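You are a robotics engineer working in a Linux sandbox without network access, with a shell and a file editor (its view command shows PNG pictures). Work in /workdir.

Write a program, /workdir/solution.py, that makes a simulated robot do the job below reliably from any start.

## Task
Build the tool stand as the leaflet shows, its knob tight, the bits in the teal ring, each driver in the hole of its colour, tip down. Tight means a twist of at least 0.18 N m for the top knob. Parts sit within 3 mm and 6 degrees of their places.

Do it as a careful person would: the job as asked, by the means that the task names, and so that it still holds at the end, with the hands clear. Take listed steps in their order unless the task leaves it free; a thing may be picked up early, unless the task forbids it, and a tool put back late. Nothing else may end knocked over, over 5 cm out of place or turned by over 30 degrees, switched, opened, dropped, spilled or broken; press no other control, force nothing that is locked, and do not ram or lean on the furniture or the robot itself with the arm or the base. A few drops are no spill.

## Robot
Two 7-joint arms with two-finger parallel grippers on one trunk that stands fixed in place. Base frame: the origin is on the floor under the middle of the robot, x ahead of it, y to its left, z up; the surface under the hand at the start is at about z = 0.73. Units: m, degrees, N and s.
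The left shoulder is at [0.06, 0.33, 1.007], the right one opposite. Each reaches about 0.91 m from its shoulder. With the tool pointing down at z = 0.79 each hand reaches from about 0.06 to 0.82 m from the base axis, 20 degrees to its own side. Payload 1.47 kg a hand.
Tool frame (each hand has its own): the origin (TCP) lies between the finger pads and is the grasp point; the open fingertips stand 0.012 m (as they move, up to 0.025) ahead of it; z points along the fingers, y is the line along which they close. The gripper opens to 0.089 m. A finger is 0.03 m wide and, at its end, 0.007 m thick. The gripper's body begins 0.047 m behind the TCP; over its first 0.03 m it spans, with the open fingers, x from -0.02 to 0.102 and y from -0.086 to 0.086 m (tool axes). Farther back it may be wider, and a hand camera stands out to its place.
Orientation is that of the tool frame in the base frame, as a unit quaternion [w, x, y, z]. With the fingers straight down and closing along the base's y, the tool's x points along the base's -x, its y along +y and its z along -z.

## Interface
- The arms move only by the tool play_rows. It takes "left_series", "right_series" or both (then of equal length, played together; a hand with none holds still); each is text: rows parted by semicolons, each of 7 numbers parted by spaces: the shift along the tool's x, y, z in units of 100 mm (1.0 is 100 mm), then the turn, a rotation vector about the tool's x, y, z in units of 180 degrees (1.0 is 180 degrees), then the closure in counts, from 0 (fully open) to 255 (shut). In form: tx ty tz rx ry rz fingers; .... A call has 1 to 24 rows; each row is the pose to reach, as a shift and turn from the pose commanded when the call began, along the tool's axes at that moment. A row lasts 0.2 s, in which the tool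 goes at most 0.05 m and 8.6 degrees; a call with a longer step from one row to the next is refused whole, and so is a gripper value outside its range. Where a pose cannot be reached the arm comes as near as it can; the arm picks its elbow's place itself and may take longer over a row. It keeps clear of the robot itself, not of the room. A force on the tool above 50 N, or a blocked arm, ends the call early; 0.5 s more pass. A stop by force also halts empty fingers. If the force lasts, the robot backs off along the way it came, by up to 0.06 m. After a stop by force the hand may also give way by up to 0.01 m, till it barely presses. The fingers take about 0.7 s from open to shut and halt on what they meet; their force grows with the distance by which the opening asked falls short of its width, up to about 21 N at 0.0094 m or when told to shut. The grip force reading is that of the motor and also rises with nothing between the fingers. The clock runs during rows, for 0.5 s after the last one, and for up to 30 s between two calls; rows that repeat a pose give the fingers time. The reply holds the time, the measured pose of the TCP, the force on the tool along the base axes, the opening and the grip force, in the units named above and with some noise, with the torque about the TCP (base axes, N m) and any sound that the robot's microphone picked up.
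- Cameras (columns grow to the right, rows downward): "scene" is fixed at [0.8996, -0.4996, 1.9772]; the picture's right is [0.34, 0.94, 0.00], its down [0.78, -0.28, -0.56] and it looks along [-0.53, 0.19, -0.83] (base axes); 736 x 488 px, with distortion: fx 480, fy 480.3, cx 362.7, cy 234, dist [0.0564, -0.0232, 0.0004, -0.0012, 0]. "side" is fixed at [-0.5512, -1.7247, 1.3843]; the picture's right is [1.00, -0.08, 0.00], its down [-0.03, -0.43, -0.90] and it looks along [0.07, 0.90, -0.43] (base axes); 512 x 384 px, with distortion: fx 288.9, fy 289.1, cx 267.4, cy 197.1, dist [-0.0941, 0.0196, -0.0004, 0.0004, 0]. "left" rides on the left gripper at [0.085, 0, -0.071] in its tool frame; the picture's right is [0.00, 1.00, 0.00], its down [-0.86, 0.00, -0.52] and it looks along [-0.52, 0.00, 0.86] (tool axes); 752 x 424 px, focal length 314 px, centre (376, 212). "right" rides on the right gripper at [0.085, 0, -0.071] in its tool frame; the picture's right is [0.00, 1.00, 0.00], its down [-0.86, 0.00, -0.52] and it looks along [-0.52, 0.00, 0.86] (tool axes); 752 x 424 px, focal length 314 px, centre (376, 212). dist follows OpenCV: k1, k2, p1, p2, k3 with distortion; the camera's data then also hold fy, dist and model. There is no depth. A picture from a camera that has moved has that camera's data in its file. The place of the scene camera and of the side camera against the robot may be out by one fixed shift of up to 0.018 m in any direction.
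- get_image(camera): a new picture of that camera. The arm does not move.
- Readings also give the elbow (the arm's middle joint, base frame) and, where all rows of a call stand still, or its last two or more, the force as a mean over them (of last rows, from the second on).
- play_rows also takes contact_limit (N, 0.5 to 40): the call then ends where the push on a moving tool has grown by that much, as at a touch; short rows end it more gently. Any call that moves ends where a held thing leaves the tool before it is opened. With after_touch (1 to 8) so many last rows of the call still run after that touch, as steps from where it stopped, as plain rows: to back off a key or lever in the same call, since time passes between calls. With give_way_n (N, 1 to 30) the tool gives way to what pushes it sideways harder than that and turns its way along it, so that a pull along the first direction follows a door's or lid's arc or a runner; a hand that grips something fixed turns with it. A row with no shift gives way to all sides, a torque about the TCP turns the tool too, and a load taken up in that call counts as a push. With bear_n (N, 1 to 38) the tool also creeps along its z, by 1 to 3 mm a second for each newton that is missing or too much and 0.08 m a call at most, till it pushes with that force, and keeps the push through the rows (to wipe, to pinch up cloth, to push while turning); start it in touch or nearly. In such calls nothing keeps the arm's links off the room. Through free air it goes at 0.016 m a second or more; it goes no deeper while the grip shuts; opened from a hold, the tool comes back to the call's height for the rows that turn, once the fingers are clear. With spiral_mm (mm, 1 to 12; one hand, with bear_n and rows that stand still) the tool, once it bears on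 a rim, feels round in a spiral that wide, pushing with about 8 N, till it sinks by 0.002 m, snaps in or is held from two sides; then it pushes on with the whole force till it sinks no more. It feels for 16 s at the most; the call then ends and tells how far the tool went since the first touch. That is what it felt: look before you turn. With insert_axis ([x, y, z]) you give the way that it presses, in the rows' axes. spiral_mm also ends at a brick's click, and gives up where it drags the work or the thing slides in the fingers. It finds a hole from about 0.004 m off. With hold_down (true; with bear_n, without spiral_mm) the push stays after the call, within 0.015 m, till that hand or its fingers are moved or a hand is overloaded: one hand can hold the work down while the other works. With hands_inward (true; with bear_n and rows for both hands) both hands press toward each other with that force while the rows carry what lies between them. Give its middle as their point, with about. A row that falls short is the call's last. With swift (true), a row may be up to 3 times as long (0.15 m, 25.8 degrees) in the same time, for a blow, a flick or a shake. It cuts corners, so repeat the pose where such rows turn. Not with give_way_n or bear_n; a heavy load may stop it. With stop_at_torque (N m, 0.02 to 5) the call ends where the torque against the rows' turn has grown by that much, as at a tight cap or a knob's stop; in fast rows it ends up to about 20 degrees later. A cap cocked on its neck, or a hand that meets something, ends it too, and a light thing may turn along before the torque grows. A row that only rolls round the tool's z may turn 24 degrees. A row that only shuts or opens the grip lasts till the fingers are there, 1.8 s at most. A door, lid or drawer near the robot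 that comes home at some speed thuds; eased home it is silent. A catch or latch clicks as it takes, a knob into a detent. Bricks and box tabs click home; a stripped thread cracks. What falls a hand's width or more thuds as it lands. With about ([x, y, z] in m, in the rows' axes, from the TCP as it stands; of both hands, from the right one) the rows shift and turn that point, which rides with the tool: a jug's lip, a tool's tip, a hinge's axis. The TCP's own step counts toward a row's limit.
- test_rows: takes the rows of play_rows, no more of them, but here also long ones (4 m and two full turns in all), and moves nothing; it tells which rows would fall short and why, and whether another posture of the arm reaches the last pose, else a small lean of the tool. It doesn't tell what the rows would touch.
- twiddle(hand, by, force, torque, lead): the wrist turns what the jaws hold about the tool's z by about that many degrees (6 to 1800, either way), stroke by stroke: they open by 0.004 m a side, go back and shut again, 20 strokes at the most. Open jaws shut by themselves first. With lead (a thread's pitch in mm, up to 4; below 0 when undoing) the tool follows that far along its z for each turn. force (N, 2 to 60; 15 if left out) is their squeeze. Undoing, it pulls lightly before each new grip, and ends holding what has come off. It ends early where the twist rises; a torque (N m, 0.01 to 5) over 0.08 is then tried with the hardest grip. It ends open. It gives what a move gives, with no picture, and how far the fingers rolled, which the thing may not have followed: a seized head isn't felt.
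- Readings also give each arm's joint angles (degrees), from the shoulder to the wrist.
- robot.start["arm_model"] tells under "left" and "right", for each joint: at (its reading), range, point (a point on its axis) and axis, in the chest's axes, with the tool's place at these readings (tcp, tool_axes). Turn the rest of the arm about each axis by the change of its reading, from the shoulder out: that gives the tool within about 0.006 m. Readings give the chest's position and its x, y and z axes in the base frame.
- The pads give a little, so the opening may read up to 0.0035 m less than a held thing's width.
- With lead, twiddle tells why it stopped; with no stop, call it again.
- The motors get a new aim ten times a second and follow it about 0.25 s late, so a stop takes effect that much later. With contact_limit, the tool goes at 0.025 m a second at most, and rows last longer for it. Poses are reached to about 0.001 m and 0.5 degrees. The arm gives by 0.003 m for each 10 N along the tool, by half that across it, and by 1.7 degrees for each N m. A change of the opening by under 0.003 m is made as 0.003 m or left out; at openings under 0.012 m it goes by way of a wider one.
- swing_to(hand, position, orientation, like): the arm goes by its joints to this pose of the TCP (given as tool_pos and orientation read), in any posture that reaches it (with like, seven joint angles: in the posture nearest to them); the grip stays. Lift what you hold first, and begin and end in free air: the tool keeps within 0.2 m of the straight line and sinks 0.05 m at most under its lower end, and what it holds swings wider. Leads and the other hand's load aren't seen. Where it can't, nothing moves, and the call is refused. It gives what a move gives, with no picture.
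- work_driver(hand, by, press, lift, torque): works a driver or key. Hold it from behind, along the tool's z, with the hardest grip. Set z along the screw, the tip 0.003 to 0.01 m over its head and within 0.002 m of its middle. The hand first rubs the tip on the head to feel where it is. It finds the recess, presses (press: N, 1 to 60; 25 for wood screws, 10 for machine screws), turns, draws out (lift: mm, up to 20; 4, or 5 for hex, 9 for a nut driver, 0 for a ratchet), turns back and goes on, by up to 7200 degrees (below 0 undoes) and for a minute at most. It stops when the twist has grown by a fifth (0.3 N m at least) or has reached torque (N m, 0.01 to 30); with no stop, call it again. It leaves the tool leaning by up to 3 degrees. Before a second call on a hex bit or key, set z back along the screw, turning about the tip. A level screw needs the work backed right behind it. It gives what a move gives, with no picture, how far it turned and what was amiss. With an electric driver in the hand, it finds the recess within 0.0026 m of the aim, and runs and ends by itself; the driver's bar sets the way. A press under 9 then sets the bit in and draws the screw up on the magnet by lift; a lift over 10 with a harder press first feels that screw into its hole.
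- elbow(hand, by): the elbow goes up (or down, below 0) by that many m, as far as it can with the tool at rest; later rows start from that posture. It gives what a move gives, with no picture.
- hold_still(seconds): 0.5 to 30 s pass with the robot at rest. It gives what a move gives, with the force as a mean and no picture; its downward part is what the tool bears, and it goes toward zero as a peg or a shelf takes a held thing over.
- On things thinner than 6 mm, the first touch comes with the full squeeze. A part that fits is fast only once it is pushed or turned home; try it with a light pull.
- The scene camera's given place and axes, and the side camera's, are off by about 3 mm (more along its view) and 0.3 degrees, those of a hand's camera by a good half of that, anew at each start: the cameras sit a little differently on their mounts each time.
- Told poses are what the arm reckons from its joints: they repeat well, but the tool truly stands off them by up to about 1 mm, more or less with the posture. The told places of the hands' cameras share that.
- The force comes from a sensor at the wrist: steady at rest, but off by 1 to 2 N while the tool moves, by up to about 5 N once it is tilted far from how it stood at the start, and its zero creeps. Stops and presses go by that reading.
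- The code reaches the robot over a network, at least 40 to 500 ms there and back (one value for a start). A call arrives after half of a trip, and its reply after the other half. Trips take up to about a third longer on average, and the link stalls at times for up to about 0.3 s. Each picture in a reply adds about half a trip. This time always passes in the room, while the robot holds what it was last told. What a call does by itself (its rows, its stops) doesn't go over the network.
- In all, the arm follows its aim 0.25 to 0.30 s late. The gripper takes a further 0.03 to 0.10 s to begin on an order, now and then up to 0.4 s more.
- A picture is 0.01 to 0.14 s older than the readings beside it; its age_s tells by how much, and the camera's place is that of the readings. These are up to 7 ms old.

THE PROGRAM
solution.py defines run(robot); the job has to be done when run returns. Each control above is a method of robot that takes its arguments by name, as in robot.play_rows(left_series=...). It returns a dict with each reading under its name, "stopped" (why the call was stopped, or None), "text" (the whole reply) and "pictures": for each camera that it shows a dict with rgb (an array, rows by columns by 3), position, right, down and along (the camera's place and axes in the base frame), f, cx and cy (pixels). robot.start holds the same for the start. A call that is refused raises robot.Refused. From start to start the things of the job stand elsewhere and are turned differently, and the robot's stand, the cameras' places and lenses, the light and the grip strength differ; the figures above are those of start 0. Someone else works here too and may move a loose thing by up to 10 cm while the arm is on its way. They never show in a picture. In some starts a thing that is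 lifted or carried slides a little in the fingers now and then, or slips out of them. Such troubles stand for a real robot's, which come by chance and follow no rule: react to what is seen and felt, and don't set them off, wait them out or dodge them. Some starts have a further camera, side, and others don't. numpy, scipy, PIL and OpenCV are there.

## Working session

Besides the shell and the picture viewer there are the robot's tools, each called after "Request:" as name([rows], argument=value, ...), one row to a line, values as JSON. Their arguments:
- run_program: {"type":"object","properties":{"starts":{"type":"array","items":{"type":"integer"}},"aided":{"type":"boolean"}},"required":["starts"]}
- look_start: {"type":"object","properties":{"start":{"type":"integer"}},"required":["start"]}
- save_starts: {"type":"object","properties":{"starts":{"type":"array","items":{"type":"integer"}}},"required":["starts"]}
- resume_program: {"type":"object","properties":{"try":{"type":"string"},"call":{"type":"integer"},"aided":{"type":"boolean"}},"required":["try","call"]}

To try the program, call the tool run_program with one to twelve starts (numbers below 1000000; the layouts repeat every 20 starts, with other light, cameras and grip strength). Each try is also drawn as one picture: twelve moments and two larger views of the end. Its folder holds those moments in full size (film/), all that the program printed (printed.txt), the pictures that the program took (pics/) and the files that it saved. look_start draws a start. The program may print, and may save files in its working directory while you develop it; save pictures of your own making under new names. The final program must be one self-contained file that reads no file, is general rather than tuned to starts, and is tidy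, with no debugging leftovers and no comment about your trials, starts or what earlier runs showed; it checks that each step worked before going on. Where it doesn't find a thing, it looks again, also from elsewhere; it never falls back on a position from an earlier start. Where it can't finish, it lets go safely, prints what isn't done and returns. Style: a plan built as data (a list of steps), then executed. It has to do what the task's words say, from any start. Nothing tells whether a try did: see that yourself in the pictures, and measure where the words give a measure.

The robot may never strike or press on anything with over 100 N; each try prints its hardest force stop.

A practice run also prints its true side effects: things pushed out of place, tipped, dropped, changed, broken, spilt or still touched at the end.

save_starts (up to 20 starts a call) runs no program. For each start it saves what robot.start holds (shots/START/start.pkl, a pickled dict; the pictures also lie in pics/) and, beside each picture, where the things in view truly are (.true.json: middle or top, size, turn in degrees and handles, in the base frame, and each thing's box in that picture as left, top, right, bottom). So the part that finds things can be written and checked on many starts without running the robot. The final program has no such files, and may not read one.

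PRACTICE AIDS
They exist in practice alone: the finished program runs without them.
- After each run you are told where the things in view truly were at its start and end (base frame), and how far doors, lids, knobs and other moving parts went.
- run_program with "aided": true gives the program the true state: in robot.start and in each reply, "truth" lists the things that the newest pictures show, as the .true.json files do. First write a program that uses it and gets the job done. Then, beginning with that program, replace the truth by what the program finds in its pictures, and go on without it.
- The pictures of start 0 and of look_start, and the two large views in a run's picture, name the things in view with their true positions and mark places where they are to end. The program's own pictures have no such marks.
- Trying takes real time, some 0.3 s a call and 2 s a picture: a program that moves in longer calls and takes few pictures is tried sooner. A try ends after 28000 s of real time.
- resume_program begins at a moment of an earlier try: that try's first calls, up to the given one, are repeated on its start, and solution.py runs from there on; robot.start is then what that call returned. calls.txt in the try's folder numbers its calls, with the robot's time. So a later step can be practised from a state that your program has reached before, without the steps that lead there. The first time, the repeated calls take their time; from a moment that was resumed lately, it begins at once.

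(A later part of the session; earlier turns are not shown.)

```bash
cd /workdir && cp -r src v/src_ctx11_a && cat src/a_geometry.py src/b_parts.py
```

```text
import itertools
from collections import Counter
from dataclasses import dataclass, field
from functools import cached_property, lru_cache, partial

import cv2
import numpy as np
from scipy.optimize import linear_sum_assignment
from scipy.spatial.transform import Rotation

MM = 0.001
X, Y, Z = np.eye(3)
TABLE = 0.73


# ---------------------------------------------------------------- frames

def shift(x=0.0, y=0.0, z=0.0):
    frame = np.eye(4)
    frame[:3, 3] = x, y, z
    return frame


def turn(axis, degrees):
    frame = np.eye(4)
    frame[:3, :3] = cv2.Rodrigues(np.asarray(axis, float) * np.radians(degrees))[0]
    return frame


def inverse(frame):
    return cv2.invert(frame)[1]


def carry(frame, points):
    return np.asarray(points, float) @ frame[:3, :3].T + frame[:3, 3]


def nudged(frame, step):
    """The frame after a shift and a rotation vector (radians), both along its own axes."""
    change = shift(*step[:3])
    change[:3, :3] = cv2.Rodrigues(step[3:])[0]
    return frame @ change


def step_between(a, b):
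    """The nudge that takes frame a to frame b."""
    change = inverse(a) @ b
    return np.concatenate([change[:3, 3], cv2.Rodrigues(change[:3, :3])[0][:, 0]])


def yaw_of(frame):
    return np.degrees(np.arctan2(frame[1, 0] - frame[0, 1], frame[0, 0] + frame[1, 1]))


def lean_of(frame):
    return np.degrees(np.arccos(np.clip(frame[2, 2], -1, 1)))


def wrapped(degrees, period=360):
    return (degrees + period / 2) % period - period / 2


def raised(pose, by):
    return shift(z=by) @ pose


def distance_between(a, b):
    return np.linalg.norm((a - b)[:3, 3])


def polar(radius, degrees):
    return radius * np.stack([np.cos(np.radians(degrees)), np.sin(np.radians(degrees))], -1)


def grid(middle, xs, ys, spacing):
    """Places on the table, within these ranges round a middle."""
    x, y = np.meshgrid(np.arange(*xs, spacing) + middle[0], np.arange(*ys, spacing) + middle[1])
    return np.c_[x.ravel(), y.ravel(), np.full(x.size, TABLE)]


def unit(vectors):
    return vectors / (np.linalg.norm(vectors, axis=-1, keepdims=True) + 1e-12)


# ---------------------------------------------------------------- shapes

class Shape:
    """Convex solids, and the edges that a camera sees of them. Lengths are given in mm.

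    An edge's sign is +1 where it is known to be darker on the inside, else 0.
    """

    def __init__(self):
        self.solids, self.corners, self.rods, self.marks = [], [], [], []
        self.edges, self.spots = np.zeros((0, 8)), np.zeros((0, 3))
        self.turning = False

    def _add(self, points, tangents, sign):
        rows = np.c_[points * MM, unit(tangents), np.tile([sign, self.turning], (len(points), 1))]
        self.edges = np.r_[self.edges, rows]
        return self

    def begin_turning(self):
        """The edges added from here on tell how a round thing is turned."""
        self.turning = True
        return self

    def patch(self, radius, z, at=(0, 0)):
        """Spots that have the thing's own colour."""
        self.spots = np.r_[self.spots, np.c_[polar(radius, np.arange(0, 360, 30)) + at, np.full(12, z)] * MM]
        return self

    def line(self, a, b, sign=0, spacing=2.5):
        a, b = np.array(a, float), np.array(b, float)
        count = int(np.clip(np.linalg.norm(b - a) / spacing, 3, 30))
        points = a + np.outer((np.arange(count) + 1) / (count + 1), b - a)
        return self._add(points, np.tile(b - a, (count, 1)), sign)

    def loop(self, outline, z, sign=0, spacing=2.5):
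        for a, b in zip(outline, np.roll(outline, -1, 0)):
            self.line((*a, z), (*b, z), sign, spacing)
        return self

    def circle(self, radius, z, at=(0, 0), sign=0):
        count = min(12 + 12 * int(radius / 6.8), 72)
        angles = np.arange(count) * 360 / count
        return self._add(np.c_[polar(radius, angles) + at, np.full(count, z)],
                         np.c_[polar(1, angles + 90), np.zeros(count)], sign)

    def mark(self, radius, z, at):
        """A round hole, screw or ring of paint in an otherwise plain face."""
        self.marks.append(np.array([*at, z, radius]) * MM)
        return self

    def block(self, outline, bottom, top):
        """A solid prism without edges; its outline runs anticlockwise."""
        outline = np.array(outline, float)
        sides = unit(np.roll(outline, -1, 0) - outline)
        normals = np.c_[sides[:, 1], -sides[:, 0], np.zeros(len(sides))]
        offsets = np.r_[np.sum(normals[:, :2] * outline, 1), top, -bottom] * MM
        self.solids.append((np.r_[normals, [Z, -Z]], offsets))
        self.corners.append(np.array([(*corner, z) for corner in outline for z in (bottom, top)]) * MM)
        return self

    def prism(self, outline, bottom, top):
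        for corner in outline:
            self.line((*corner, bottom), (*corner, top))
        return self.block(outline, bottom, top).loop(outline, bottom).loop(outline, top)

    def rod(self, radius, bottom, top, at=(0, 0)):
        """A solid cylinder with its two side contours."""
        self.rods.append(np.array([*at, radius, bottom, top]) * MM)
        return self.block(polar(radius, np.arange(0, 360, 18)) + at, bottom, top)

    def cylinder(self, radius, bottom, top, at=(0, 0)):
        return self.rod(radius, bottom, top, at).circle(radius, bottom, at).circle(radius, top, at)

    @cached_property
    def points(self):
        """Points in and on the solids, for checking that there is room for the shape."""
        points = []
        for corners in self.corners:
            bottom, top, middle = corners[0::2], corners[1::2], corners.mean(0) * (1, 1, 0)
            for share in np.linspace(0, 1, 2 + int((top - bottom)[0, 2] / 0.008)):
                layer = bottom + share * (top - bottom)
                points += [middle + (layer - middle) * (scale, scale, 1) for scale in (1, 0.7, 0.35)]
        return np.concatenate(points)

    def seen_from(self, eye):
        """All edge points for an eye at this place, as rows of point, tangent, sign and turning mark."""
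        rows = [self.edges]
        for x, y, radius, bottom, top in self.rods:
            distance = np.hypot(eye[0] - x, eye[1] - y)
            if distance < 1.5 * radius:
                continue
            toward = np.degrees(np.arctan2(eye[1] - y, eye[0] - x))
            count = int(np.clip((top - bottom) / (1.5 * MM), 1, 30))
            heights = bottom + (top - bottom) * (np.arange(count) + 0.5) / count
            for side in (-1, 1):
                spot = polar(radius, toward + side * np.degrees(np.arccos(radius / distance))) + (x, y)
                rows.append(np.c_[np.tile(spot, (count, 1)), heights, np.tile([0, 0, 1, 0, 0], (count, 1))])
        return np.concatenate(rows)

    @cached_property
    def spheres(self):
        """A middle and a radius round each solid."""
        return np.reshape([(*corners.mean(0), np.linalg.norm(corners - corners.mean(0), axis=1).max())
                           for corners in self.corners], (-1, 4))

    def hides(self, eye, points, skin=0.35 * MM):
        hidden, middles = np.zeros(len(points), bool), self.spheres[:, :3] - eye
        near = np.sum(middles ** 2, 1) - (unit(points - eye) @ middles.T) ** 2 < self.spheres[:, 3] ** 2
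        for k in np.flatnonzero(near.any(0)):
            (normals, offsets), some = self.solids[k], np.flatnonzero(near[:, k] & ~hidden)
            height = normals @ points[some].T - offsets[:, None] + skin
            rate = normals @ (eye - points[some]).T
            crossing = -height / np.where(rate == 0, 1e-12, rate)
            enters = np.where(rate < 0, crossing, 0).max(0)
            hidden[some] = np.maximum(enters, 0) < np.minimum(np.where(rate >= 0, crossing, 1).min(0), 1)
        return hidden


def rectangle(x0, x1, y0, y1):
    return [(x0, y0), (x1, y0), (x1, y1), (x0, y1)]


@dataclass(eq=False)
class Body:
    shape: Shape
    pose: np.ndarray = None

    def hides(self, eye, points):
        local = inverse(self.pose)
        return self.shape.hides(carry(local, eye), carry(local, points))


class Group:
    """Bodies that keep their places in a common frame; it can be fitted like one shape."""

    def __init__(self, bodies, frame):
        self.members = [Body(body.shape, inverse(frame) @ body.pose) for body in bodies]

    def seen_from(self, eye):
        rows = []
        for member in self.members:
            edges = member.shape.seen_from(carry(inverse(member.pose), eye))
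            rows.append(np.c_[carry(member.pose, edges[:, :3]), edges[:, 3:6] @ member.pose[:3, :3].T, edges[:, 6:]])
        return np.concatenate(rows)

    def hides(self, eye, points):
        return np.any([member.hides(eye, points) for member in self.members], 0)


# ---------------------------------------------------------------- the hand

DOWN = turn(Y, 180)
CAMERA_MOUNT = shift(0.0851, 0, -0.0705) @ turn(Y, -31.14) @ turn(Z, 90)
PIXEL_ORIGIN = -0.5
FULL_OPENING = 0.0888


def tool_at(place, heading=0.0, tilt=0.0):
    return shift(*place) @ turn(Z, heading) @ turn(Y, tilt) @ DOWN


def heading_of(tool):
    """How far a tool is turned about the vertical; at 0 its camera is on the robot's side."""
    return np.degrees(np.arctan2(-tool[0, 1], tool[1, 1]))


def slant_of(tool):
    """How far a tool is from pointing straight down."""
    return 180 - lean_of(tool)


def fingertip(opening):
    """How far the fingertips stand ahead of the TCP; they swing on links 55 mm long."""
    return np.sqrt(0.055 ** 2 - (opening / 2 - 0.010) ** 2) - 0.03


def finger_boxes(opening):
    """Pads, ribs and links as x0, x1, y0, y1, z0, z1 in mm along the tool's axes."""
    gap, tip = opening / 2 / MM, fingertip(opening) / MM
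    boxes = [(-15.5, 15.5, gap, gap + 7, tip - 40, tip), (-8, 8, gap, gap + 14, tip - 40, tip - 10.5),
             (-19, 19, gap + 2, gap + 22, tip - 62, tip - 36.5), (-12, 12, gap + 2, 0.71 * gap + 55, tip - 92, tip - 53.5)]
    return boxes + [(x0, x1, -y1, -y0, z0, z1) for x0, x1, y0, y1, z0, z1 in boxes]


def finger_shape(opening):
    """The fingers as they block the view, a little oversize."""
    shape = Shape()
    for x0, x1, y0, y1, z0, z1 in finger_boxes(opening):
        shape.block(rectangle(x0 - 2, x1 + 2, y0 - 1, y1 + 1), z0, z1)
    return shape


def open_finger_outline():
    shape = Shape()
    for side in (-1, 1):
        inner, outer = side * 44.4, side * 51.05
        shape.line((-14.7, inner, -17), (-14.7, inner, 10), spacing=1.5)
        shape.line((-14, inner, 11.15), (14, inner, 11.15), spacing=1.5)
        shape.line((15.9, outer, 1), (15.9, outer, 11), spacing=1)
        shape.line((15.9, side * 46.4, 9.7), (15.9, outer, 9.7), spacing=1)
    return shape


def hand_boxes(opening):
    """The fingers, the gripper's body, the box on its side, the wrist, the camera and its bracket."""
    return finger_boxes(opening) + [(-24, 28, -53, 53, -80, -46), (-56, -30, -17, 17, -117, -78), (-37, 38, -50, 50, -200, -80),
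                                    (73, 103, -15, 15, -97, -60), (103, 111, -15, 15, -88, -68), (36, 85, -7, 7, -125, -85)]


@lru_cache
def hand_points(opening):
    """Points all over the hand, in the tool's frame."""
    points = []
    for box in hand_boxes(opening):
        spacing = 5 if box[5] > 0 else 8 if box[5] > -40 else 11
        axes = [np.linspace(a, b, 1 + int(np.ceil((b - a) / spacing))) for a, b in zip(box[::2], box[1::2])]
        lattice = np.stack(np.meshgrid(*axes), -1).reshape(-1, 3)
        points.append(lattice[np.any((lattice == box[::2]) | (lattice == box[1::2]), 1)])
    return np.concatenate(points) * MM


def distance_from_hand(opening, points):
    """How near these points of the tool's frame come to the hand."""
    boxes = np.array(hand_boxes(opening))[:, None] * MM
    outside = np.maximum(np.maximum(boxes[..., ::2] - points, points - boxes[..., 1::2]), 0)
    return np.linalg.norm(outside, axis=-1).min()


# ---------------------------------------------------------------- the kit (mm)

KEYWAY = [(-6.05, -10.1), (6.05, -6.0), (6.05, 6.0), (-6.05, 10.1)]
POST = [(-5.85, -9.8), (5.85, -5.9), (5.85, 5.9), (-5.85, 9.8)]
BASE_TOP, STUD_TOP = 17.5, 127.5
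DRIVER_HOLES = polar(53, np.arange(0, 360, 45))
BIT_HOLES = polar(31, np.arange(0, 360, 60))
RACK_BITS = [(0, 25 * (k - 2.5)) for k in range(6)]
RACK_DRIVERS = [(x, 36 * (k - 1.5)) for x in (79, 115) for k in range(4)]
RACK_FLOOR, BIT_SEAT, DRIVER_SEAT = 4, 4, -53.6
KNOB_THREAD, KNOB_PITCH, KNOB_TORQUE = 5.9, 1.0, 0.26
LEAFLET_SLOPE = 60


def base_shape():
    shape = Shape().rod(58, 0, 14).circle(58, 0).circle(58, 14.3).circle(55, BASE_TOP).rod(55, 14, BASE_TOP)
    shape.prism(POST, BASE_TOP, 106.7).rod(3.7, 116, STUD_TOP).circle(3.1, STUD_TOP)
    return shape.block(0.75 * np.array(POST), 106.7, 116).patch(35, BASE_TOP)


def rack_shape():
    shape = Shape().prism(rectangle(61, 133, -72, 72), RACK_FLOOR, 52).prism(rectangle(-13, 13, -72, 72), 0, 11.8)
    shape.block(rectangle(-13, 133, -72, 72), 0, RACK_FLOOR)
    for y in (-72, 72):
        shape.line((13, y, RACK_FLOOR), (61, y, RACK_FLOOR))
    for place in RACK_BITS:
        shape.circle(3.3, 11.8, place).mark(3.3, 11.8, place)
    for place in RACK_DRIVERS:
        shape.mark(6, 52, place)
    for y in (-54, 54):
        shape.mark(3, RACK_FLOOR, (37, y))
    return shape.patch(18, RACK_FLOOR, (37, 0))


def leaflet_shape():
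    """The lowest row of the leaflet's pictures; x runs up the sheet."""
    shape = Shape().loop(rectangle(10, 98, -200, 0), 0, spacing=8).loop(rectangle(10, 98, 0, 200), 0, spacing=8)
    for radius in (7.5, 20.5, 34):
        shape.circle(radius, 0, (50, -101))
    return shape.patch(12, 0, (50, -101))


def disc_shape(radius, thickness, height):
    shape = Shape().rod(radius, 0, thickness - 0.5).circle(radius, 0).circle(radius, thickness)
    return shape.cylinder(15.5, thickness, height).patch(0.65 * radius, thickness)


def well_disc_shape():
    shape = disc_shape(64, 8.8, 27.8).begin_turning().loop(KEYWAY, 27.8, sign=1, spacing=1.5)
    for place in DRIVER_HOLES:
        shape.circle(3.0, 8.4, place, sign=1).mark(3.2, 8.8, place)
    return shape


def colour_disc_shape():
    shape = disc_shape(63.5, 6, 21.8).begin_turning().loop(KEYWAY, 21.8, sign=1, spacing=1.5)
    for place in DRIVER_HOLES:
        shape.circle(9.8, 6, place).circle(6.4, 6, place).mark(9.8, 6, place)
    return shape


def bit_ring_shape():
    shape = disc_shape(38.95, 10, 21.8).begin_turning().loop(KEYWAY, 21.8, sign=1, spacing=1.5)
    for place in BIT_HOLES:
        shape.circle(2.35, 9.8, place, sign=1).mark(2.8, 10, place)
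    return shape


def spacer_shape():
    return Shape().cylinder(15.9, 0, 29.8).circle(11.4, 29.8, sign=1).patch(13.7, 29.8)


def knob_shape():
    return Shape().cylinder(15, 0, 2.6).rod(8, 2.6, 9.6).cylinder(12.8, 9.6, 21.6).patch(7, 21.6).patch(11, 12)


def bit_shape():
    return Shape().cylinder(2.15, 0, 18).rod(1.4, 18, 25).rod(1.0, 25, 28)


def driver_shape():
    shape = Shape().rod(1.35, 3, 25).rod(2.6, 26.5, 29).rod(3.6, 30.5, 33).rod(4.4, 37, 111).cylinder(5.9, 111, 122)
    return shape.patch(4.4, 85)


@dataclass(frozen=True)
class Grip:
    """A way to hold a part where it is this wide: the point of its axis at this height lies between the pads, this far
    off their middle and this deep behind their tips. The tool is tilted against the axis, rolled and leant by so many
    degrees, and the fingers come with so much spare opening."""
    width: float
    height: float
    tilt: float = 0
    offset: float = 0
    depth: float = 0
    cost: float = 0
    roll: float = 0
    lean: float = 0
    spare: float = 0

    def grasp(self, about):
        """The tool's pose in the part's frame, when it is turned so far about the part's axis."""
        on_axis = tool_at((0, 0, self.height * MM), about, self.tilt) @ turn(Z, self.roll) @ turn(Y, self.lean)
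        return on_axis @ shift(-self.offset * MM, 0, self.depth * MM - fingertip(self.width * MM))

    @property
    def gape(self):
        return min(self.release + (0 if self.width < 15 or self.spare else 0.01), FULL_OPENING)

    @property
    def release(self):
        return min((self.width + self.spare + 8) * MM, FULL_OPENING)

    def hand(self, opening):
        """Points all over the hand, both shut on the part and at this opening."""
        return np.r_[hand_points(self.width * MM), hand_points(opening)]


def from_above(width, reach, tilts=(0, -15), offsets=(0,)):
    """Grips in which the fingers come down over a part's top, their lowest corner to this height."""
    return [Grip(width, reach + (15.5 + np.sign(tilt) * offset) * abs(np.sin(np.radians(tilt))), tilt, offset,
                 cost=abs(tilt) / 10 + (offset / 9) ** 2) for tilt in tilts for offset in offsets]


def from_aside(width, heights, depths, leans):
    """Grips across a lying rod, square on with the pads' tips or aslant with their lower corner."""
    return [Grip(width, height, side * (90 + lean), -side * np.sign(lean) * (15.5 - depth), depth, abs(lean) / 10 + 4 / depth)
            for height in heights for depth in depths for lean in leans for side in (-1, 1)]


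def aslant(width, height, tilts):
    """Grips in which a stout part can be turned over by a right angle between two touches of the table."""
    return [Grip(width, height, side * tilt, offset, 4, 1) for tilt in tilts for side in (-1, 1) for offset in (-4, 0, 4)]


def by_the_ends(length):
    """Grips with a pad on either end of a short rod."""
    return [Grip(length, length / 2, 90, offset, depth, 6 / depth, 90, spare=4)
            for offset, depth in ((0, 1.5), (13, 1.5), (-13, 1.5), (14.2, 1.1), (-14.2, 1.1))]


def askew(width, length):
    """Grips that meet a short lying rod at an angle and may turn it as they shut."""
    pinches = [(0, offset, 1.5) for offset in (0, -7, 7, -10, 10, -12.5, 12.5, -14, 14)]
    pinches += [(side * lean, -side * 14.1, 1.4) for lean in (12, 25, 40, 55) for side in (-1, 1)]
    return [Grip(width, length / 2, 90, offset, depth, abs(lean) / 15 + (offset / 6) ** 2 + spare / 8, roll, lean, spare)
            for roll in range(-168, 180, 12) for spare in [round(length * abs(np.sin(np.radians(roll))))] if spare
            for lean, offset, depth in pinches]


@dataclass(frozen=True, eq=False)
class Kind:
    """A kind of part. Its frame has the origin in the middle of its foot and z along its axis.

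    It is put in place with one of its grips, the tool at most slant degrees off its axis; odd grips only pick it up,
    and crude grips only get it out of a tight spot.
    leans are the angles at which it stays on a table. A rod is found by the stout stretch of its axis.
    """
    shape: Shape
    colour: tuple
    height: float
    radius: float
    grips: list = ()
    odd_grips: list = ()
    leans: tuple = (0, 180)
    keyed: bool = False
    slant: float = 35
    stout: tuple = None
    crude_grips: list = ()

    @property
    def is_rod(self):
        return self.stout is not None

    def middle(self, pose):
        return carry(pose, self.height / 2 * MM * Z)


ANY_WAY = (0, 90, -90, 180)
BASE = Kind(base_shape(), (0.1, 0.12, -0.85), STUD_TOP, 58)
RACK = Kind(rack_shape(), (0.09, 0.15, -0.7), 52, 100)
LEAFLET = Kind(leaflet_shape(), (-0.65, 0.26, -0.3), 0, 200)
WELL_DISC = Kind(well_disc_shape(), (0.09, 0.13, -0.8), 28, 64, from_above(32, 11, [-27]), from_above(32, 11), keyed=True)
COLOUR_DISC = Kind(colour_disc_shape(), (0.1, 0.11, 0.14), 22, 64, from_above(32, 8.5), keyed=True)
BIT_RING = Kind(bit_ring_shape(), (-0.65, 0.26, 0.0), 22, 39, from_above(32, 12),
                [Grip(77.5, 8, 180), Grip(77.5, 4, 160, 0, 2), Grip(77.5, 4, -160, 0, 2)], keyed=True)
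SPACER = Kind(spacer_shape(), (0.1, 0.06, 0.4), 30, 16, from_above(32, 16), aslant(32, 22, (30, 40, 50, 60)), ANY_WAY)
KNOB = Kind(knob_shape(), (0.4, -1.0, -0.1), 22, 15, from_above(26, 6.5, [0]),
            aslant(26, 18, (30, 38, 52, 60)) + aslant(30, 3, (120, 130, 140, 150)), ANY_WAY, slant=8)
BIT = Kind(bit_shape(), None, 28, 2.3, from_above(4.5, 11, [0], (-5, 5, -9, 9, -13, 13)),
           from_aside(4.5, (-8, 9, 26), (1.5, 3), [0]) + from_aside(4.5, (4, 14), (1.1, 2.5), (-45, -25, 25, 45))
           + from_above(4.5, 3, (0, -20, 20), (-13, 13)) + by_the_ends(28), (90, -90, 0), stout=(0, 25),
           crude_grips=askew(4.5, 28))
DRIVER = Kind(driver_shape(), None, 122, 5.2, from_above(11.5, 101.5, (0, -15, 15, -30)),
              from_aside(9, (54, 66, 78, 92), (3.5, 7), [0]) + from_aside(9, (46, 60, 74, 88), (2.5, 6), (-40, -20, 20, 40))
              + from_aside(11.5, [120], (3.5, 7), [0]) + from_aside(11.5, [116], (2.5, 6), (-40, -20, 20, 40))
              + from_above(11.5, 101.5, (30, -45, 45)), (90, -90), stout=(30, 111))
TIP_PINCHES, BIT_TIP = [Grip(4.5, 22, 0, offset, cost=abs(offset) / 7, spare=8) for offset in (0, -7, 7)], 3.4

PALETTE = {"red": (1.3, 0.1, -1.3), "orange": (0.75, -0.8, -0.5), "yellow": (0.25, -1.3, -0.1),
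           "green": (-0.85, -0.55, -0.2), "blue": (-0.42, 0.77, -0.8), "purple": (0.68, 0.9, -1.2),
           "white": (0.08, 0.07, 0.1), "black": (0.1, 0.05, -1.2)}
```

```bash
cd /workdir && cat src/c_vision.py src/e_arm.py
```

```text
# ---------------------------------------------------------------- pictures

class View:
    """A hand's camera at a pose of the tool, with the fingers that block its view."""

    def __init__(self, tool, shot, mount, opening):
        self.tool, self.camera, self.opening = tool, tool @ mount, opening
        self.eye = self.camera[:3, 3]
        self.focal, self.centre = shot["f"], np.array([shot["cx"], shot["cy"]]) + PIXEL_ORIGIN
        self.size = np.array(np.shape(shot["rgb"])[1::-1])
        self.blockers = [Body(finger_shape(opening), tool)]

    def project(self, points):
        right, down, ahead = self.camera[:3, :3].T @ (np.reshape(points, (-1, 3)).T - self.eye[:, None])
        scale = self.focal / np.maximum(ahead, 1e-3)
        return np.stack([right * scale + self.centre[0], down * scale + self.centre[1]], -1).reshape(*points.shape[:-1], 2)

    def inside(self, pixels, border=3):
        within = (pixels > border) & (pixels < self.size - 1 - border)
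        return within[..., 0] & within[..., 1]

    def cells(self, points):
        """The rows and columns of the pixels that are nearest to these points."""
        pixels = self.project(points)
        return tuple(np.clip(pixels[..., k] + 0.5, 0, self.size[k] - 1).astype(int) for k in (1, 0))

    def shows(self, points, others=()):
        clear = self.inside(self.project(points))
        for body in [*self.blockers, *others]:
            if clear.any():
                clear[clear] = ~body.hides(self.eye, points[clear])
        return clear

    @cached_property
    def rays(self):
        pixels = np.dstack(np.indices(self.size[::-1])[::-1])
        return np.insert((pixels - self.centre) / self.focal, 2, 1, -1) @ self.camera[:3, :3].T

    def depth_of(self, bodies):
        """How far ahead each pixel meets one of these bodies, or else the table."""
        depth = (TABLE - self.eye[2]) / np.minimum(self.rays[..., 2], -0.02)
        for body in bodies:
            local = inverse(body.pose)
            for (normals, offsets), corners in zip(body.shape.solids, body.shape.corners):
                pixels = np.clip(self.project(carry(body.pose, corners)), 0, self.size).astype(int)
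                box = tuple(slice(low, high + 1) for low, high in zip(pixels.min(0)[::-1], pixels.max(0)[::-1]))
                rate = self.rays[box] @ (normals @ local[:3, :3]).T
                crossing = (offsets - normals @ carry(local, self.eye)) / np.where(rate == 0, 1e-12, rate)
                enters = np.where(rate < 0, crossing, 0).max(-1)
                hit = (0 < enters) & (enters < np.where(rate >= 0, crossing, np.inf).min(-1)) & (enters < depth[box])
                depth[box][hit] = enters[hit]
        return depth


class Picture(View):
    def __init__(self, shot, mount, opening):
        told = shift(*shot["position"])
        told[:3, :3] = Rotation.from_matrix(np.c_[shot["right"], shot["down"], shot["along"]]).as_matrix()
        super().__init__(told @ inverse(CAMERA_MOUNT), shot, mount, opening)
        self.rgb = cv2.GaussianBlur(np.asarray(shot["rgb"], np.float32), (0, 0), 0.7)
        self.grain = max(0.4, float(np.median(np.linalg.norm(np.gradient(self.rgb[::4], axis=1), axis=-1))))
        self.white = np.log(np.median(self.rgb, (0, 1)) + 4)

    def balance(self, middle):
        """Takes the work mat round this place as the reference for all colours."""
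        spots = grid(middle, (-0.2, 0.1), (-0.27, 0.27), 0.01)
        spots = spots[self.shows(spots)]
        if len(spots) > 50:
            self.white = np.median(np.log(self.sample(self.rgb, self.project(spots)) + 4), 0)
        return self

    def relative(self, rgb):
        """Red and blue against green, and brightness, all as logarithms and relative to the mat."""
        red, green, blue = np.moveaxis(np.log(rgb + 4) - self.white, -1, 0)
        return np.stack([red - green, blue - green, green], -1)

    def colours(self, points):
        return self.relative(self.sample(self.rgb, self.project(points)))

    @cached_property
    def evidence(self):
        """For each of eight directions, how surely an edge across it runs by each pixel."""
        smooth = cv2.GaussianBlur(self.rgb, (0, 0), 0.7)
        down, right = np.gradient(smooth, axis=(0, 1))
        layers = []
        for cos, sin in polar(1, np.arange(8) * 22.5).astype(np.float32):
            step = np.linalg.norm(cos * right + sin * down, axis=-1) - np.linalg.norm(cos * down - sin * right, axis=-1)
            step = np.maximum(step - 0.5 * self.grain, 0)
            layers.append(cv2.dilate(step / (step + 2 + self.grain), np.ones((3, 3))))
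        hidden = np.ones(self.rgb.shape[:2], np.uint8)
        hidden[1:-1, 1:-1] = 0
        for box in finger_boxes(self.opening):
            corners = carry(self.tool, np.array(list(itertools.product(box[:2], box[2:4], box[4:]))) * MM)
            cv2.fillConvexPoly(hidden, cv2.convexHull(self.project(corners).astype(np.int32)), 1)
        return np.where(cv2.dilate(hidden, np.ones((5, 5))) > 0, np.float32(0.15), layers)

    def rate(self, shape, pose, shifts, turning=True):
        """How well the shape's edges are met at this pose, after each of some small shifts."""
        eye = carry(inverse(pose), self.eye)
        edges = shape.seen_from(eye)
        edges = edges[(edges[:, 7] <= turning) & ~shape.hides(eye, edges[:, :3])]
        edges = edges[::1 + len(edges) // 160]
        across = self.trace(edges, pose)[1]
        layer = np.round(np.arctan2(across[:, 1], across[:, 0]) / (np.pi / 8)).astype(int) % 8
        row, column = self.cells(carry(pose, edges[:, :3]) + shifts[:, None])
        return self.evidence[layer, row, column].mean(1)

    def sample(self, image, pixels):
        table = pixels.astype(np.float32).reshape(-1, pixels.shape[-2], 2)
        values = cv2.remap(image, table, None, cv2.INTER_LINEAR, borderMode=cv2.BORDER_REPLICATE)
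        return values.reshape(*pixels.shape[:-1], -1)

    def edges_of(self, shape, pose, others=()):
        """The shape's edge points that this picture would show."""
        eye = carry(inverse(pose), self.eye)
        edges = shape.seen_from(eye)
        edges = edges[~shape.hides(eye, edges[:, :3])]
        return edges[self.shows(carry(pose, edges[:, :3]), others)]

    def trace(self, edges, pose):
        """Where edge points fall in the picture, and the directions across them."""
        pixels = self.project(carry(pose, edges[:, :3]))
        along = unit(self.project(carry(pose, edges[:, :3] + 0.2 * MM * edges[:, 3:6])) - pixels)
        return pixels, np.stack([-along[:, 1], along[:, 0]], -1)

    def nearest_steps(self, pixels, across, signs, reach):
        """How far across each edge point the likeliest step in tone lies, and how much to trust it."""
        offsets = np.arange(-np.ceil(2.5 * reach) - 1, np.ceil(2.5 * reach) + 1.1, 0.5)
        line = pixels[:, None] + offsets[:, None] * across[:, None]
        along = np.stack([across[:, 1], -across[:, 0]], -1)[:, None]
        profile = sum(self.sample(self.rgb, line + k * along) for k in (-1, 0, 1)) / 3
        slope = profile[:, 2:] - profile[:, :-2]
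        strength = np.linalg.norm(slope, axis=-1) * (signs[:, None] * slope.sum(-1) >= 0)
        before, at, after = strength[:, :-2], strength[:, 1:-1], strength[:, 2:]
        peaks = (at >= before) & (at > after) & (at > 2 * self.grain)
        places = offsets[2:-2] + 0.25 * (before - after) / np.minimum(before - 2 * at + after, -1e-6) * peaks
        merit = peaks * np.sqrt(at) * np.exp(-0.5 * (places / reach) ** 2)
        best = np.arange(len(pixels)), merit.argmax(1)
        return places[best], (merit[best] > 0) * np.clip(at[best] / (8 * self.grain), 0, 1)


@dataclass
class Fit:
    pose: np.ndarray
    support: float = 0.0
    points: int = 0


def fit(shape, guess, pictures, doubt, others=(), reaches=(4, 2.5, 1.5, 1, 1), turning=True):
    """Moves a shape until its edges lie on those of the pictures; several pictures may disagree by a pixel or two.

    doubt holds how far the guess may be off along (mm) and about (degrees) the shape's own axes.
    """
    play = np.full(2 * len(pictures), 1.2 if len(pictures) > 1 else 0.001)
    prior = np.diag(1 / np.r_[np.array(doubt[:3]) * MM, np.radians(doubt[3:]), play] ** 2)
    pose, slips, support, count = guess, np.zeros((len(pictures), 2)), 0.0, 0
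    for reach in reaches:
        rates, misses, trust = [], [], []
        for picture, slip, own in zip(pictures, slips, np.eye(len(pictures))):
            edges = picture.edges_of(shape, pose, others)
            edges = edges[edges[:, 7] <= turning]
            if len(edges) == 0:
                continue
            pixels, across = picture.trace(edges, pose)
            miss, weight = picture.nearest_steps(pixels + slip, across, edges[:, 6], reach)
            moved = [picture.project(carry(nudged(pose, step), edges[:, :3])) for step in 1e-5 * np.eye(6)]
            rates.append(np.c_[np.sum((np.array(moved) - pixels) * across, -1).T / 1e-5, np.kron(own, across)])
            misses.append(miss)
            trust.append(weight)
        if not rates:
            return Fit(pose)
        rates, misses, trust = map(np.concatenate, (rates, misses, trust))
        step, drift = np.zeros(len(prior)), np.r_[step_between(guess, pose), slips.ravel()]
        for _ in range(4):
            weights = trust / (1 + ((misses - rates @ step) / (0.7 * reach)) ** 2) ** 2
            step = np.linalg.solve(rates.T * weights @ rates + prior, rates.T * weights @ misses - prior @ drift)
        pose, slips = nudged(pose, step[:6]), slips + step[6:].reshape(-1, 2)
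        support, count = np.mean((np.abs(misses - rates @ step) < 0.9) * np.minimum(2 * trust, 1)), len(misses)
    return Fit(pose, float(support), count)


def fit_about(frame, bodies, pictures, doubt, others=()):
    """Fits bodies as one, with the doubt along this frame's axes, and from farther off if they are not met at once.

    The result's pose is the change that takes them to where they are seen.
    """
    group = Group(bodies, frame)

    def better(best, start):
        found = fit(group, start, pictures, doubt, others)
        return found if found.support > best.support + 0.08 else best

    best, centre = fit(group, frame, pictures, doubt, others), frame
    for _ in range(2):
        if best.support < 0.65:
            for axis, sign in itertools.product(np.flatnonzero(np.array(doubt) > 1), (-2, 2)):
                best = better(best, nudged(centre, np.eye(6)[axis] * sign * doubt[axis] * (MM if axis < 3 else np.pi / 180)))
            best = better(best, best.pose)
            centre = best.pose
    log("  fit", [getattr(b, "name", "") for b in bodies][:1], (step_between(frame, best.pose) * SC).round(1), round(best.support, 2), best.points)
    return Fit(best.pose @ inverse(frame), best.support, best.points)


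def measure_mount(shots):
    """The camera's true place on the hand, from where the open fingers show in these pictures."""
    outline, found = open_finger_outline(), []
    for shot in shots:
        picture = Picture(shot, CAMERA_MOUNT, FULL_OPENING)
        picture.blockers = []
        starts = [picture.tool @ shift(0, side, 0) @ shift(*ahead * CAMERA_MOUNT[:3, 2])
                  for side in (-1.5 * MM, 1.5 * MM) for ahead in (-4 * MM, 0, 4 * MM)]
        best = max((fit(outline, start, [picture], (5, 5, 5, 0.01, 0.01, 0.01), reaches=(6, 4, 2, 1, 1))
                    for start in starts), key=lambda result: result.support)
        if best.support > 0.8:
            found.append(step_between(best.pose, picture.tool))
    return nudged(np.eye(4), np.median(found, 0)) @ CAMERA_MOUNT if found else CAMERA_MOUNT


def colour_match(colours, wanted):
    """1 for the wanted colour, toward 0 for others; glare and shade are allowed for."""
    wanted = np.array(wanted)
    leeway = np.r_[0.15 + 0.7 * np.abs(wanted[:2]), 0.6 + 0.4 * np.abs(wanted[:2]).max()]
    return np.exp(-0.5 * np.sum(((colours - wanted) / leeway) ** 2, -1))


def tint(kind, spots, picture):
    """How well the twelve best of these spots have a kind's colour; a polished face may glare."""
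    return np.median(np.sort(colour_match(picture.colours(spots), kind.colour))[..., -12:], -1)


def settle(kind, rests, places, ground):
    """For each place, in which of these rests a thing lies lowest on the ground, and where it then is."""
    heights, pending = np.full((len(rests), len(places)), np.inf), np.arange(len(places))
    for rest, found in zip(rests, heights):
        points = carry(rest, kind.shape.points)
        points = points[np.argsort(points[:, 2])][::1 + len(points) // 130]
        found[pending] = (ground(places[pending, None] + points) - points[:, 2]).max(1)
        if rest is rests[0]:
            pending = np.flatnonzero(found + points[0, 2] > TABLE + MM)
    return heights.argmin(0), np.c_[places[:, :2], heights.min(0)]


def search(kind, rests, choices, places, picture):
    """The merits and poses of the likeliest things that lie at these places, each in the rest chosen for it."""
    spots, match, found = np.array([carry(rest, kind.shape.spots) for rest in rests]), np.zeros(len(places)), []
    seen = np.flatnonzero(picture.inside(picture.project(places + spots[choices, 0])))
    for some in np.array_split(seen, 1 + len(seen) // 8000) if len(seen) else []:
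        match[some] = tint(kind, spots[choices[some]] + places[some, None], picture)
    likely = np.flatnonzero(match > 0.15)
    tiles = np.floor(places[likely, :2] / 0.06) @ (1, 100) + 10000 * choices[likely]
    for tile in np.unique(tiles):
        members = likely[tiles == tile]
        middle, rest = places[members].mean(0), rests[choices[members[0]]]
        merit = picture.rate(kind.shape, shift(*middle) @ rest, places[members] - middle, turning=False)
        merit *= 0.5 + 0.5 * match[members]
        found.append((merit.max(), shift(*places[members[merit.argmax()]]) @ rest))
    return sorted(found, key=lambda entry: -entry[0])


def best_turn(shape, pose, pictures, others):
    """The turn about its own axis at which the marks of a keyed thing are met best."""
    turns, marks = [turn(Z, degrees) for degrees in np.arange(0, 360, 2.5)], shape.edges[shape.edges[:, 7] > 0]
    edges = np.concatenate([np.c_[carry(way, marks[:, :3]), carry(way, marks[:, 3:6]), marks[:, 6:]] for way in turns])
    met, seen = np.zeros((2, len(edges)))
    for picture in pictures:
        shown = np.flatnonzero(picture.shows(carry(pose, edges[:, :3]), others))
        for some in np.array_split(shown, 1 + len(shown) // 8000) if len(shown) else []:
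            miss, weight = picture.nearest_steps(*picture.trace(edges[some], pose), edges[some, 6], 1.5)
            met[some] += weight * np.exp(-0.5 * (miss / 1.5) ** 2)
        seen[shown] += 1
    met, seen = np.reshape([met, seen], (2, len(turns), -1)).sum(2)
    return pose @ turns[np.argmax(met / (seen + 1))]


def name_colours(colours):
    """Gives each of eight colours its own name from the palette."""
    distances = np.linalg.norm((np.array(colours)[:, None] - list(PALETTE.values())) * (1, 1, 0.4), axis=-1)
    return [list(PALETTE)[k] for k in linear_sum_assignment(distances ** 2)[1]]


# ---------------------------------------------------------------- arms

class Mishap(Exception):
    """A step did not go as planned; it may be tried again."""


def between(start, end, sweep=None, stride=0.04, twist=8.0):
    """Evenly spaced poses from after the start to the end, turning by sweep about the vertical."""
    if sweep is None:
        sweep = wrapped(heading_of(end) - heading_of(start))
    rest = step_between(start, turn(Z, -sweep) @ end)[3:]
    way = end[:3, 3] - start[:3, 3]
    count = int(np.ceil(max(np.linalg.norm(way) / stride, np.hypot(sweep, np.degrees(np.linalg.norm(rest))) / twist, 0.5)))
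    poses = []
    for share in np.arange(1, count + 1) / count:
        pose = turn(Z, share * sweep) @ nudged(start, np.r_[0, 0, 0, share * rest])
        pose[:3, 3] = start[:3, 3] + share * way
        poses.append(pose)
    return poses


class Arm:
    """An arm with its hand. While it has a load, hold is that part's pose in the tool's frame."""

    def __init__(self, robot, side):
        self.robot, self.side = robot, side
        self.sense = 1 if side == "left" else -1
        self.shoulder = np.array([0.06, 0.33 * self.sense, 1.007])
        self.rest_pose = tool_at((0.30, 0.42 * self.sense, 1.04), 55 * self.sense)
        self.closure, self.mount = 0, CAMERA_MOUNT
        self.load, self.grip, self.hold = None, None, None
        self.bias = np.zeros(3)
        self.first_shot = robot.start["pictures"][side]
        self.read(robot.start)

    def read(self, reply):
        w, x, y, z = reply[f"{self.side}_orientation"]
        self.reported = np.array(reply[f"{self.side}_tool_pos"])
        self.pose = shift(*self.reported + self.bias)
        self.pose[:3, :3] = Rotation.from_quat([x, y, z, w]).as_matrix()
        self.opening = reply[f"{self.side}_opening"]
        self.force = np.array(reply[f"{self.side}_wrist_force"])
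        self.torque = np.array(reply[f"{self.side}_wrist_torque"])
        self.joints = reply[f"{self.side}_joint angles"]
        return reply

    def shoot(self):
        return self.robot.get_image(camera=self.side)["pictures"][self.side]

    def look(self):
        picture = Picture(self.shoot(), self.mount, self.opening)
        self.pose = picture.tool
        self.bias += 0.3 * (self.pose[:3, 3] - self.reported - self.bias)
        return picture

    def view_at(self, tool):
        return View(tool, self.first_shot, self.mount, FULL_OPENING)

    def outline(self, *openings):
        """Points all over the hand as it is and at these openings, and over its load, in the tool's frame."""
        points = [hand_points(opening) for opening in (self.opening, *openings)]
        return np.concatenate(points + ([carry(self.hold, self.load.shape.points)] if self.load else []))

    def rows(self, poses):
        steps, before = [], np.zeros(3)
        for pose in poses:
            step = step_between(self.pose, pose)
            twins = step[3:] + np.outer([0, -2 * np.pi, 2 * np.pi], unit(step[3:]))
            before = twins[np.linalg.norm(twins - before, axis=1).argmin()]
            steps.append(np.r_[step[:3], before])
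        series = "; ".join(" ".join(f"{value:.6f}" for value in (*step[:3] * 10, *step[3:] / np.pi))
                           + f" {self.closure}" for step in steps)
        return {f"{self.side}_series": series}

    def follow(self, poses, **options):
        """Plays poses; returns why the arm stopped early, or None."""
        for first in range(0, len(poses), 24):
            batch = poses[first:first + 24]
            reply = self.read(self.robot.play_rows(**self.rows(batch), **options))
            if reply["stopped"]:
                return reply["stopped"]
            if "out of reach" in reply["text"] and distance_between(self.pose, batch[-1]) > 3 * MM:
                return "out of reach"
        return None

    def move(self, *poses, stride=0.04, **options):
        """Goes in straight lines through these poses."""
        legs = [between(a, b, stride=stride) for a, b in zip([self.pose, *poses], poses)]
        return self.follow(sum(legs, []), **options)

    def set_opening(self, opening):
        self.closure = int(np.clip(round(255 * (1 - opening / FULL_OPENING)), 0, 255))

    def open_to(self, opening):
        self.set_opening(opening)
        self.follow([self.pose] * 2)

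    @property
    def still_holds(self):
        return self.opening > (1.2 if self.load.kind is BIT else 0.5 * self.grip.width) * MM

    def swing(self, tool):
        """Goes to a pose high in the air and ends with the elbow up and the wrist at ease."""
        like = [-self.sense * self.bearing(tool), -20, 0, 130, 0, 70, self.winding(tool) - 175]
        orientation = np.roll(Rotation.from_matrix(tool[:3, :3]).as_quat(), 1)
        try:
            self.read(self.robot.swing_to(hand=self.side, position=tool[:3, 3].tolist(),
                                          orientation=orientation.tolist(), like=[float(angle) for angle in like]))
        except self.robot.Refused:
            self.move(tool)

    def can_follow(self, poses):
        picked = [poses[k] for k in np.unique(np.linspace(0, len(poses) - 1, 24).round().astype(int))]
        try:
            return "fall short" not in self.robot.test_rows(**self.rows(picked))["text"]
        except self.robot.Refused:
            return False

    def bearing(self, tool):
        wrist = carry(tool, (0, 0, -0.247)) - self.shoulder
        return np.degrees(np.arctan2(wrist[1], wrist[0]))

    def winding(self, tool, near=175):
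        """The wrist's turn at a pose: about 0 to 360 degrees from one of its stops to the other."""
        return near + wrapped(self.sense * (heading_of(tool) - self.bearing(tool)) - near)

    @property
    def wound(self):
        return self.winding(self.pose, self.joints[6] + 175)

    @property
    def askew(self):
        """How far the shoulder has drifted from the posture with the elbow up, in degrees."""
        return abs(self.joints[0] + self.sense * self.bearing(self.pose))

    def sweep(self, start, end, wound):
        """The turn about the vertical between two poses that keeps the wrist off its stops."""
        return self.sense * (self.winding(end) - wound) + self.bearing(end) - self.bearing(start)

    def strain(self, tool):
        """How awkward a pose is for this arm; infinite where it is out of reach."""
        toward = self.shoulder - carry(tool, (0, 0, -0.247))
        span = np.linalg.norm(toward - 0.076 * unit(toward - tool[:3, 2] * (toward @ tool[:3, 2])))
        if not 0.15 < span < 0.644:
            return np.inf
        wound = self.winding(tool)
        if not 6 < wound < 335:
            return np.inf
        return (max(0, span - 0.59) / 0.025) ** 2 + (max(0, 0.25 - span) / 0.04) ** 2 \
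            + (max(0, 25 - wound) / 20) ** 2 + max(0, wound - 60) / 200 + (max(0, -self.sense * tool[1, 3]) / 0.14) ** 2
```

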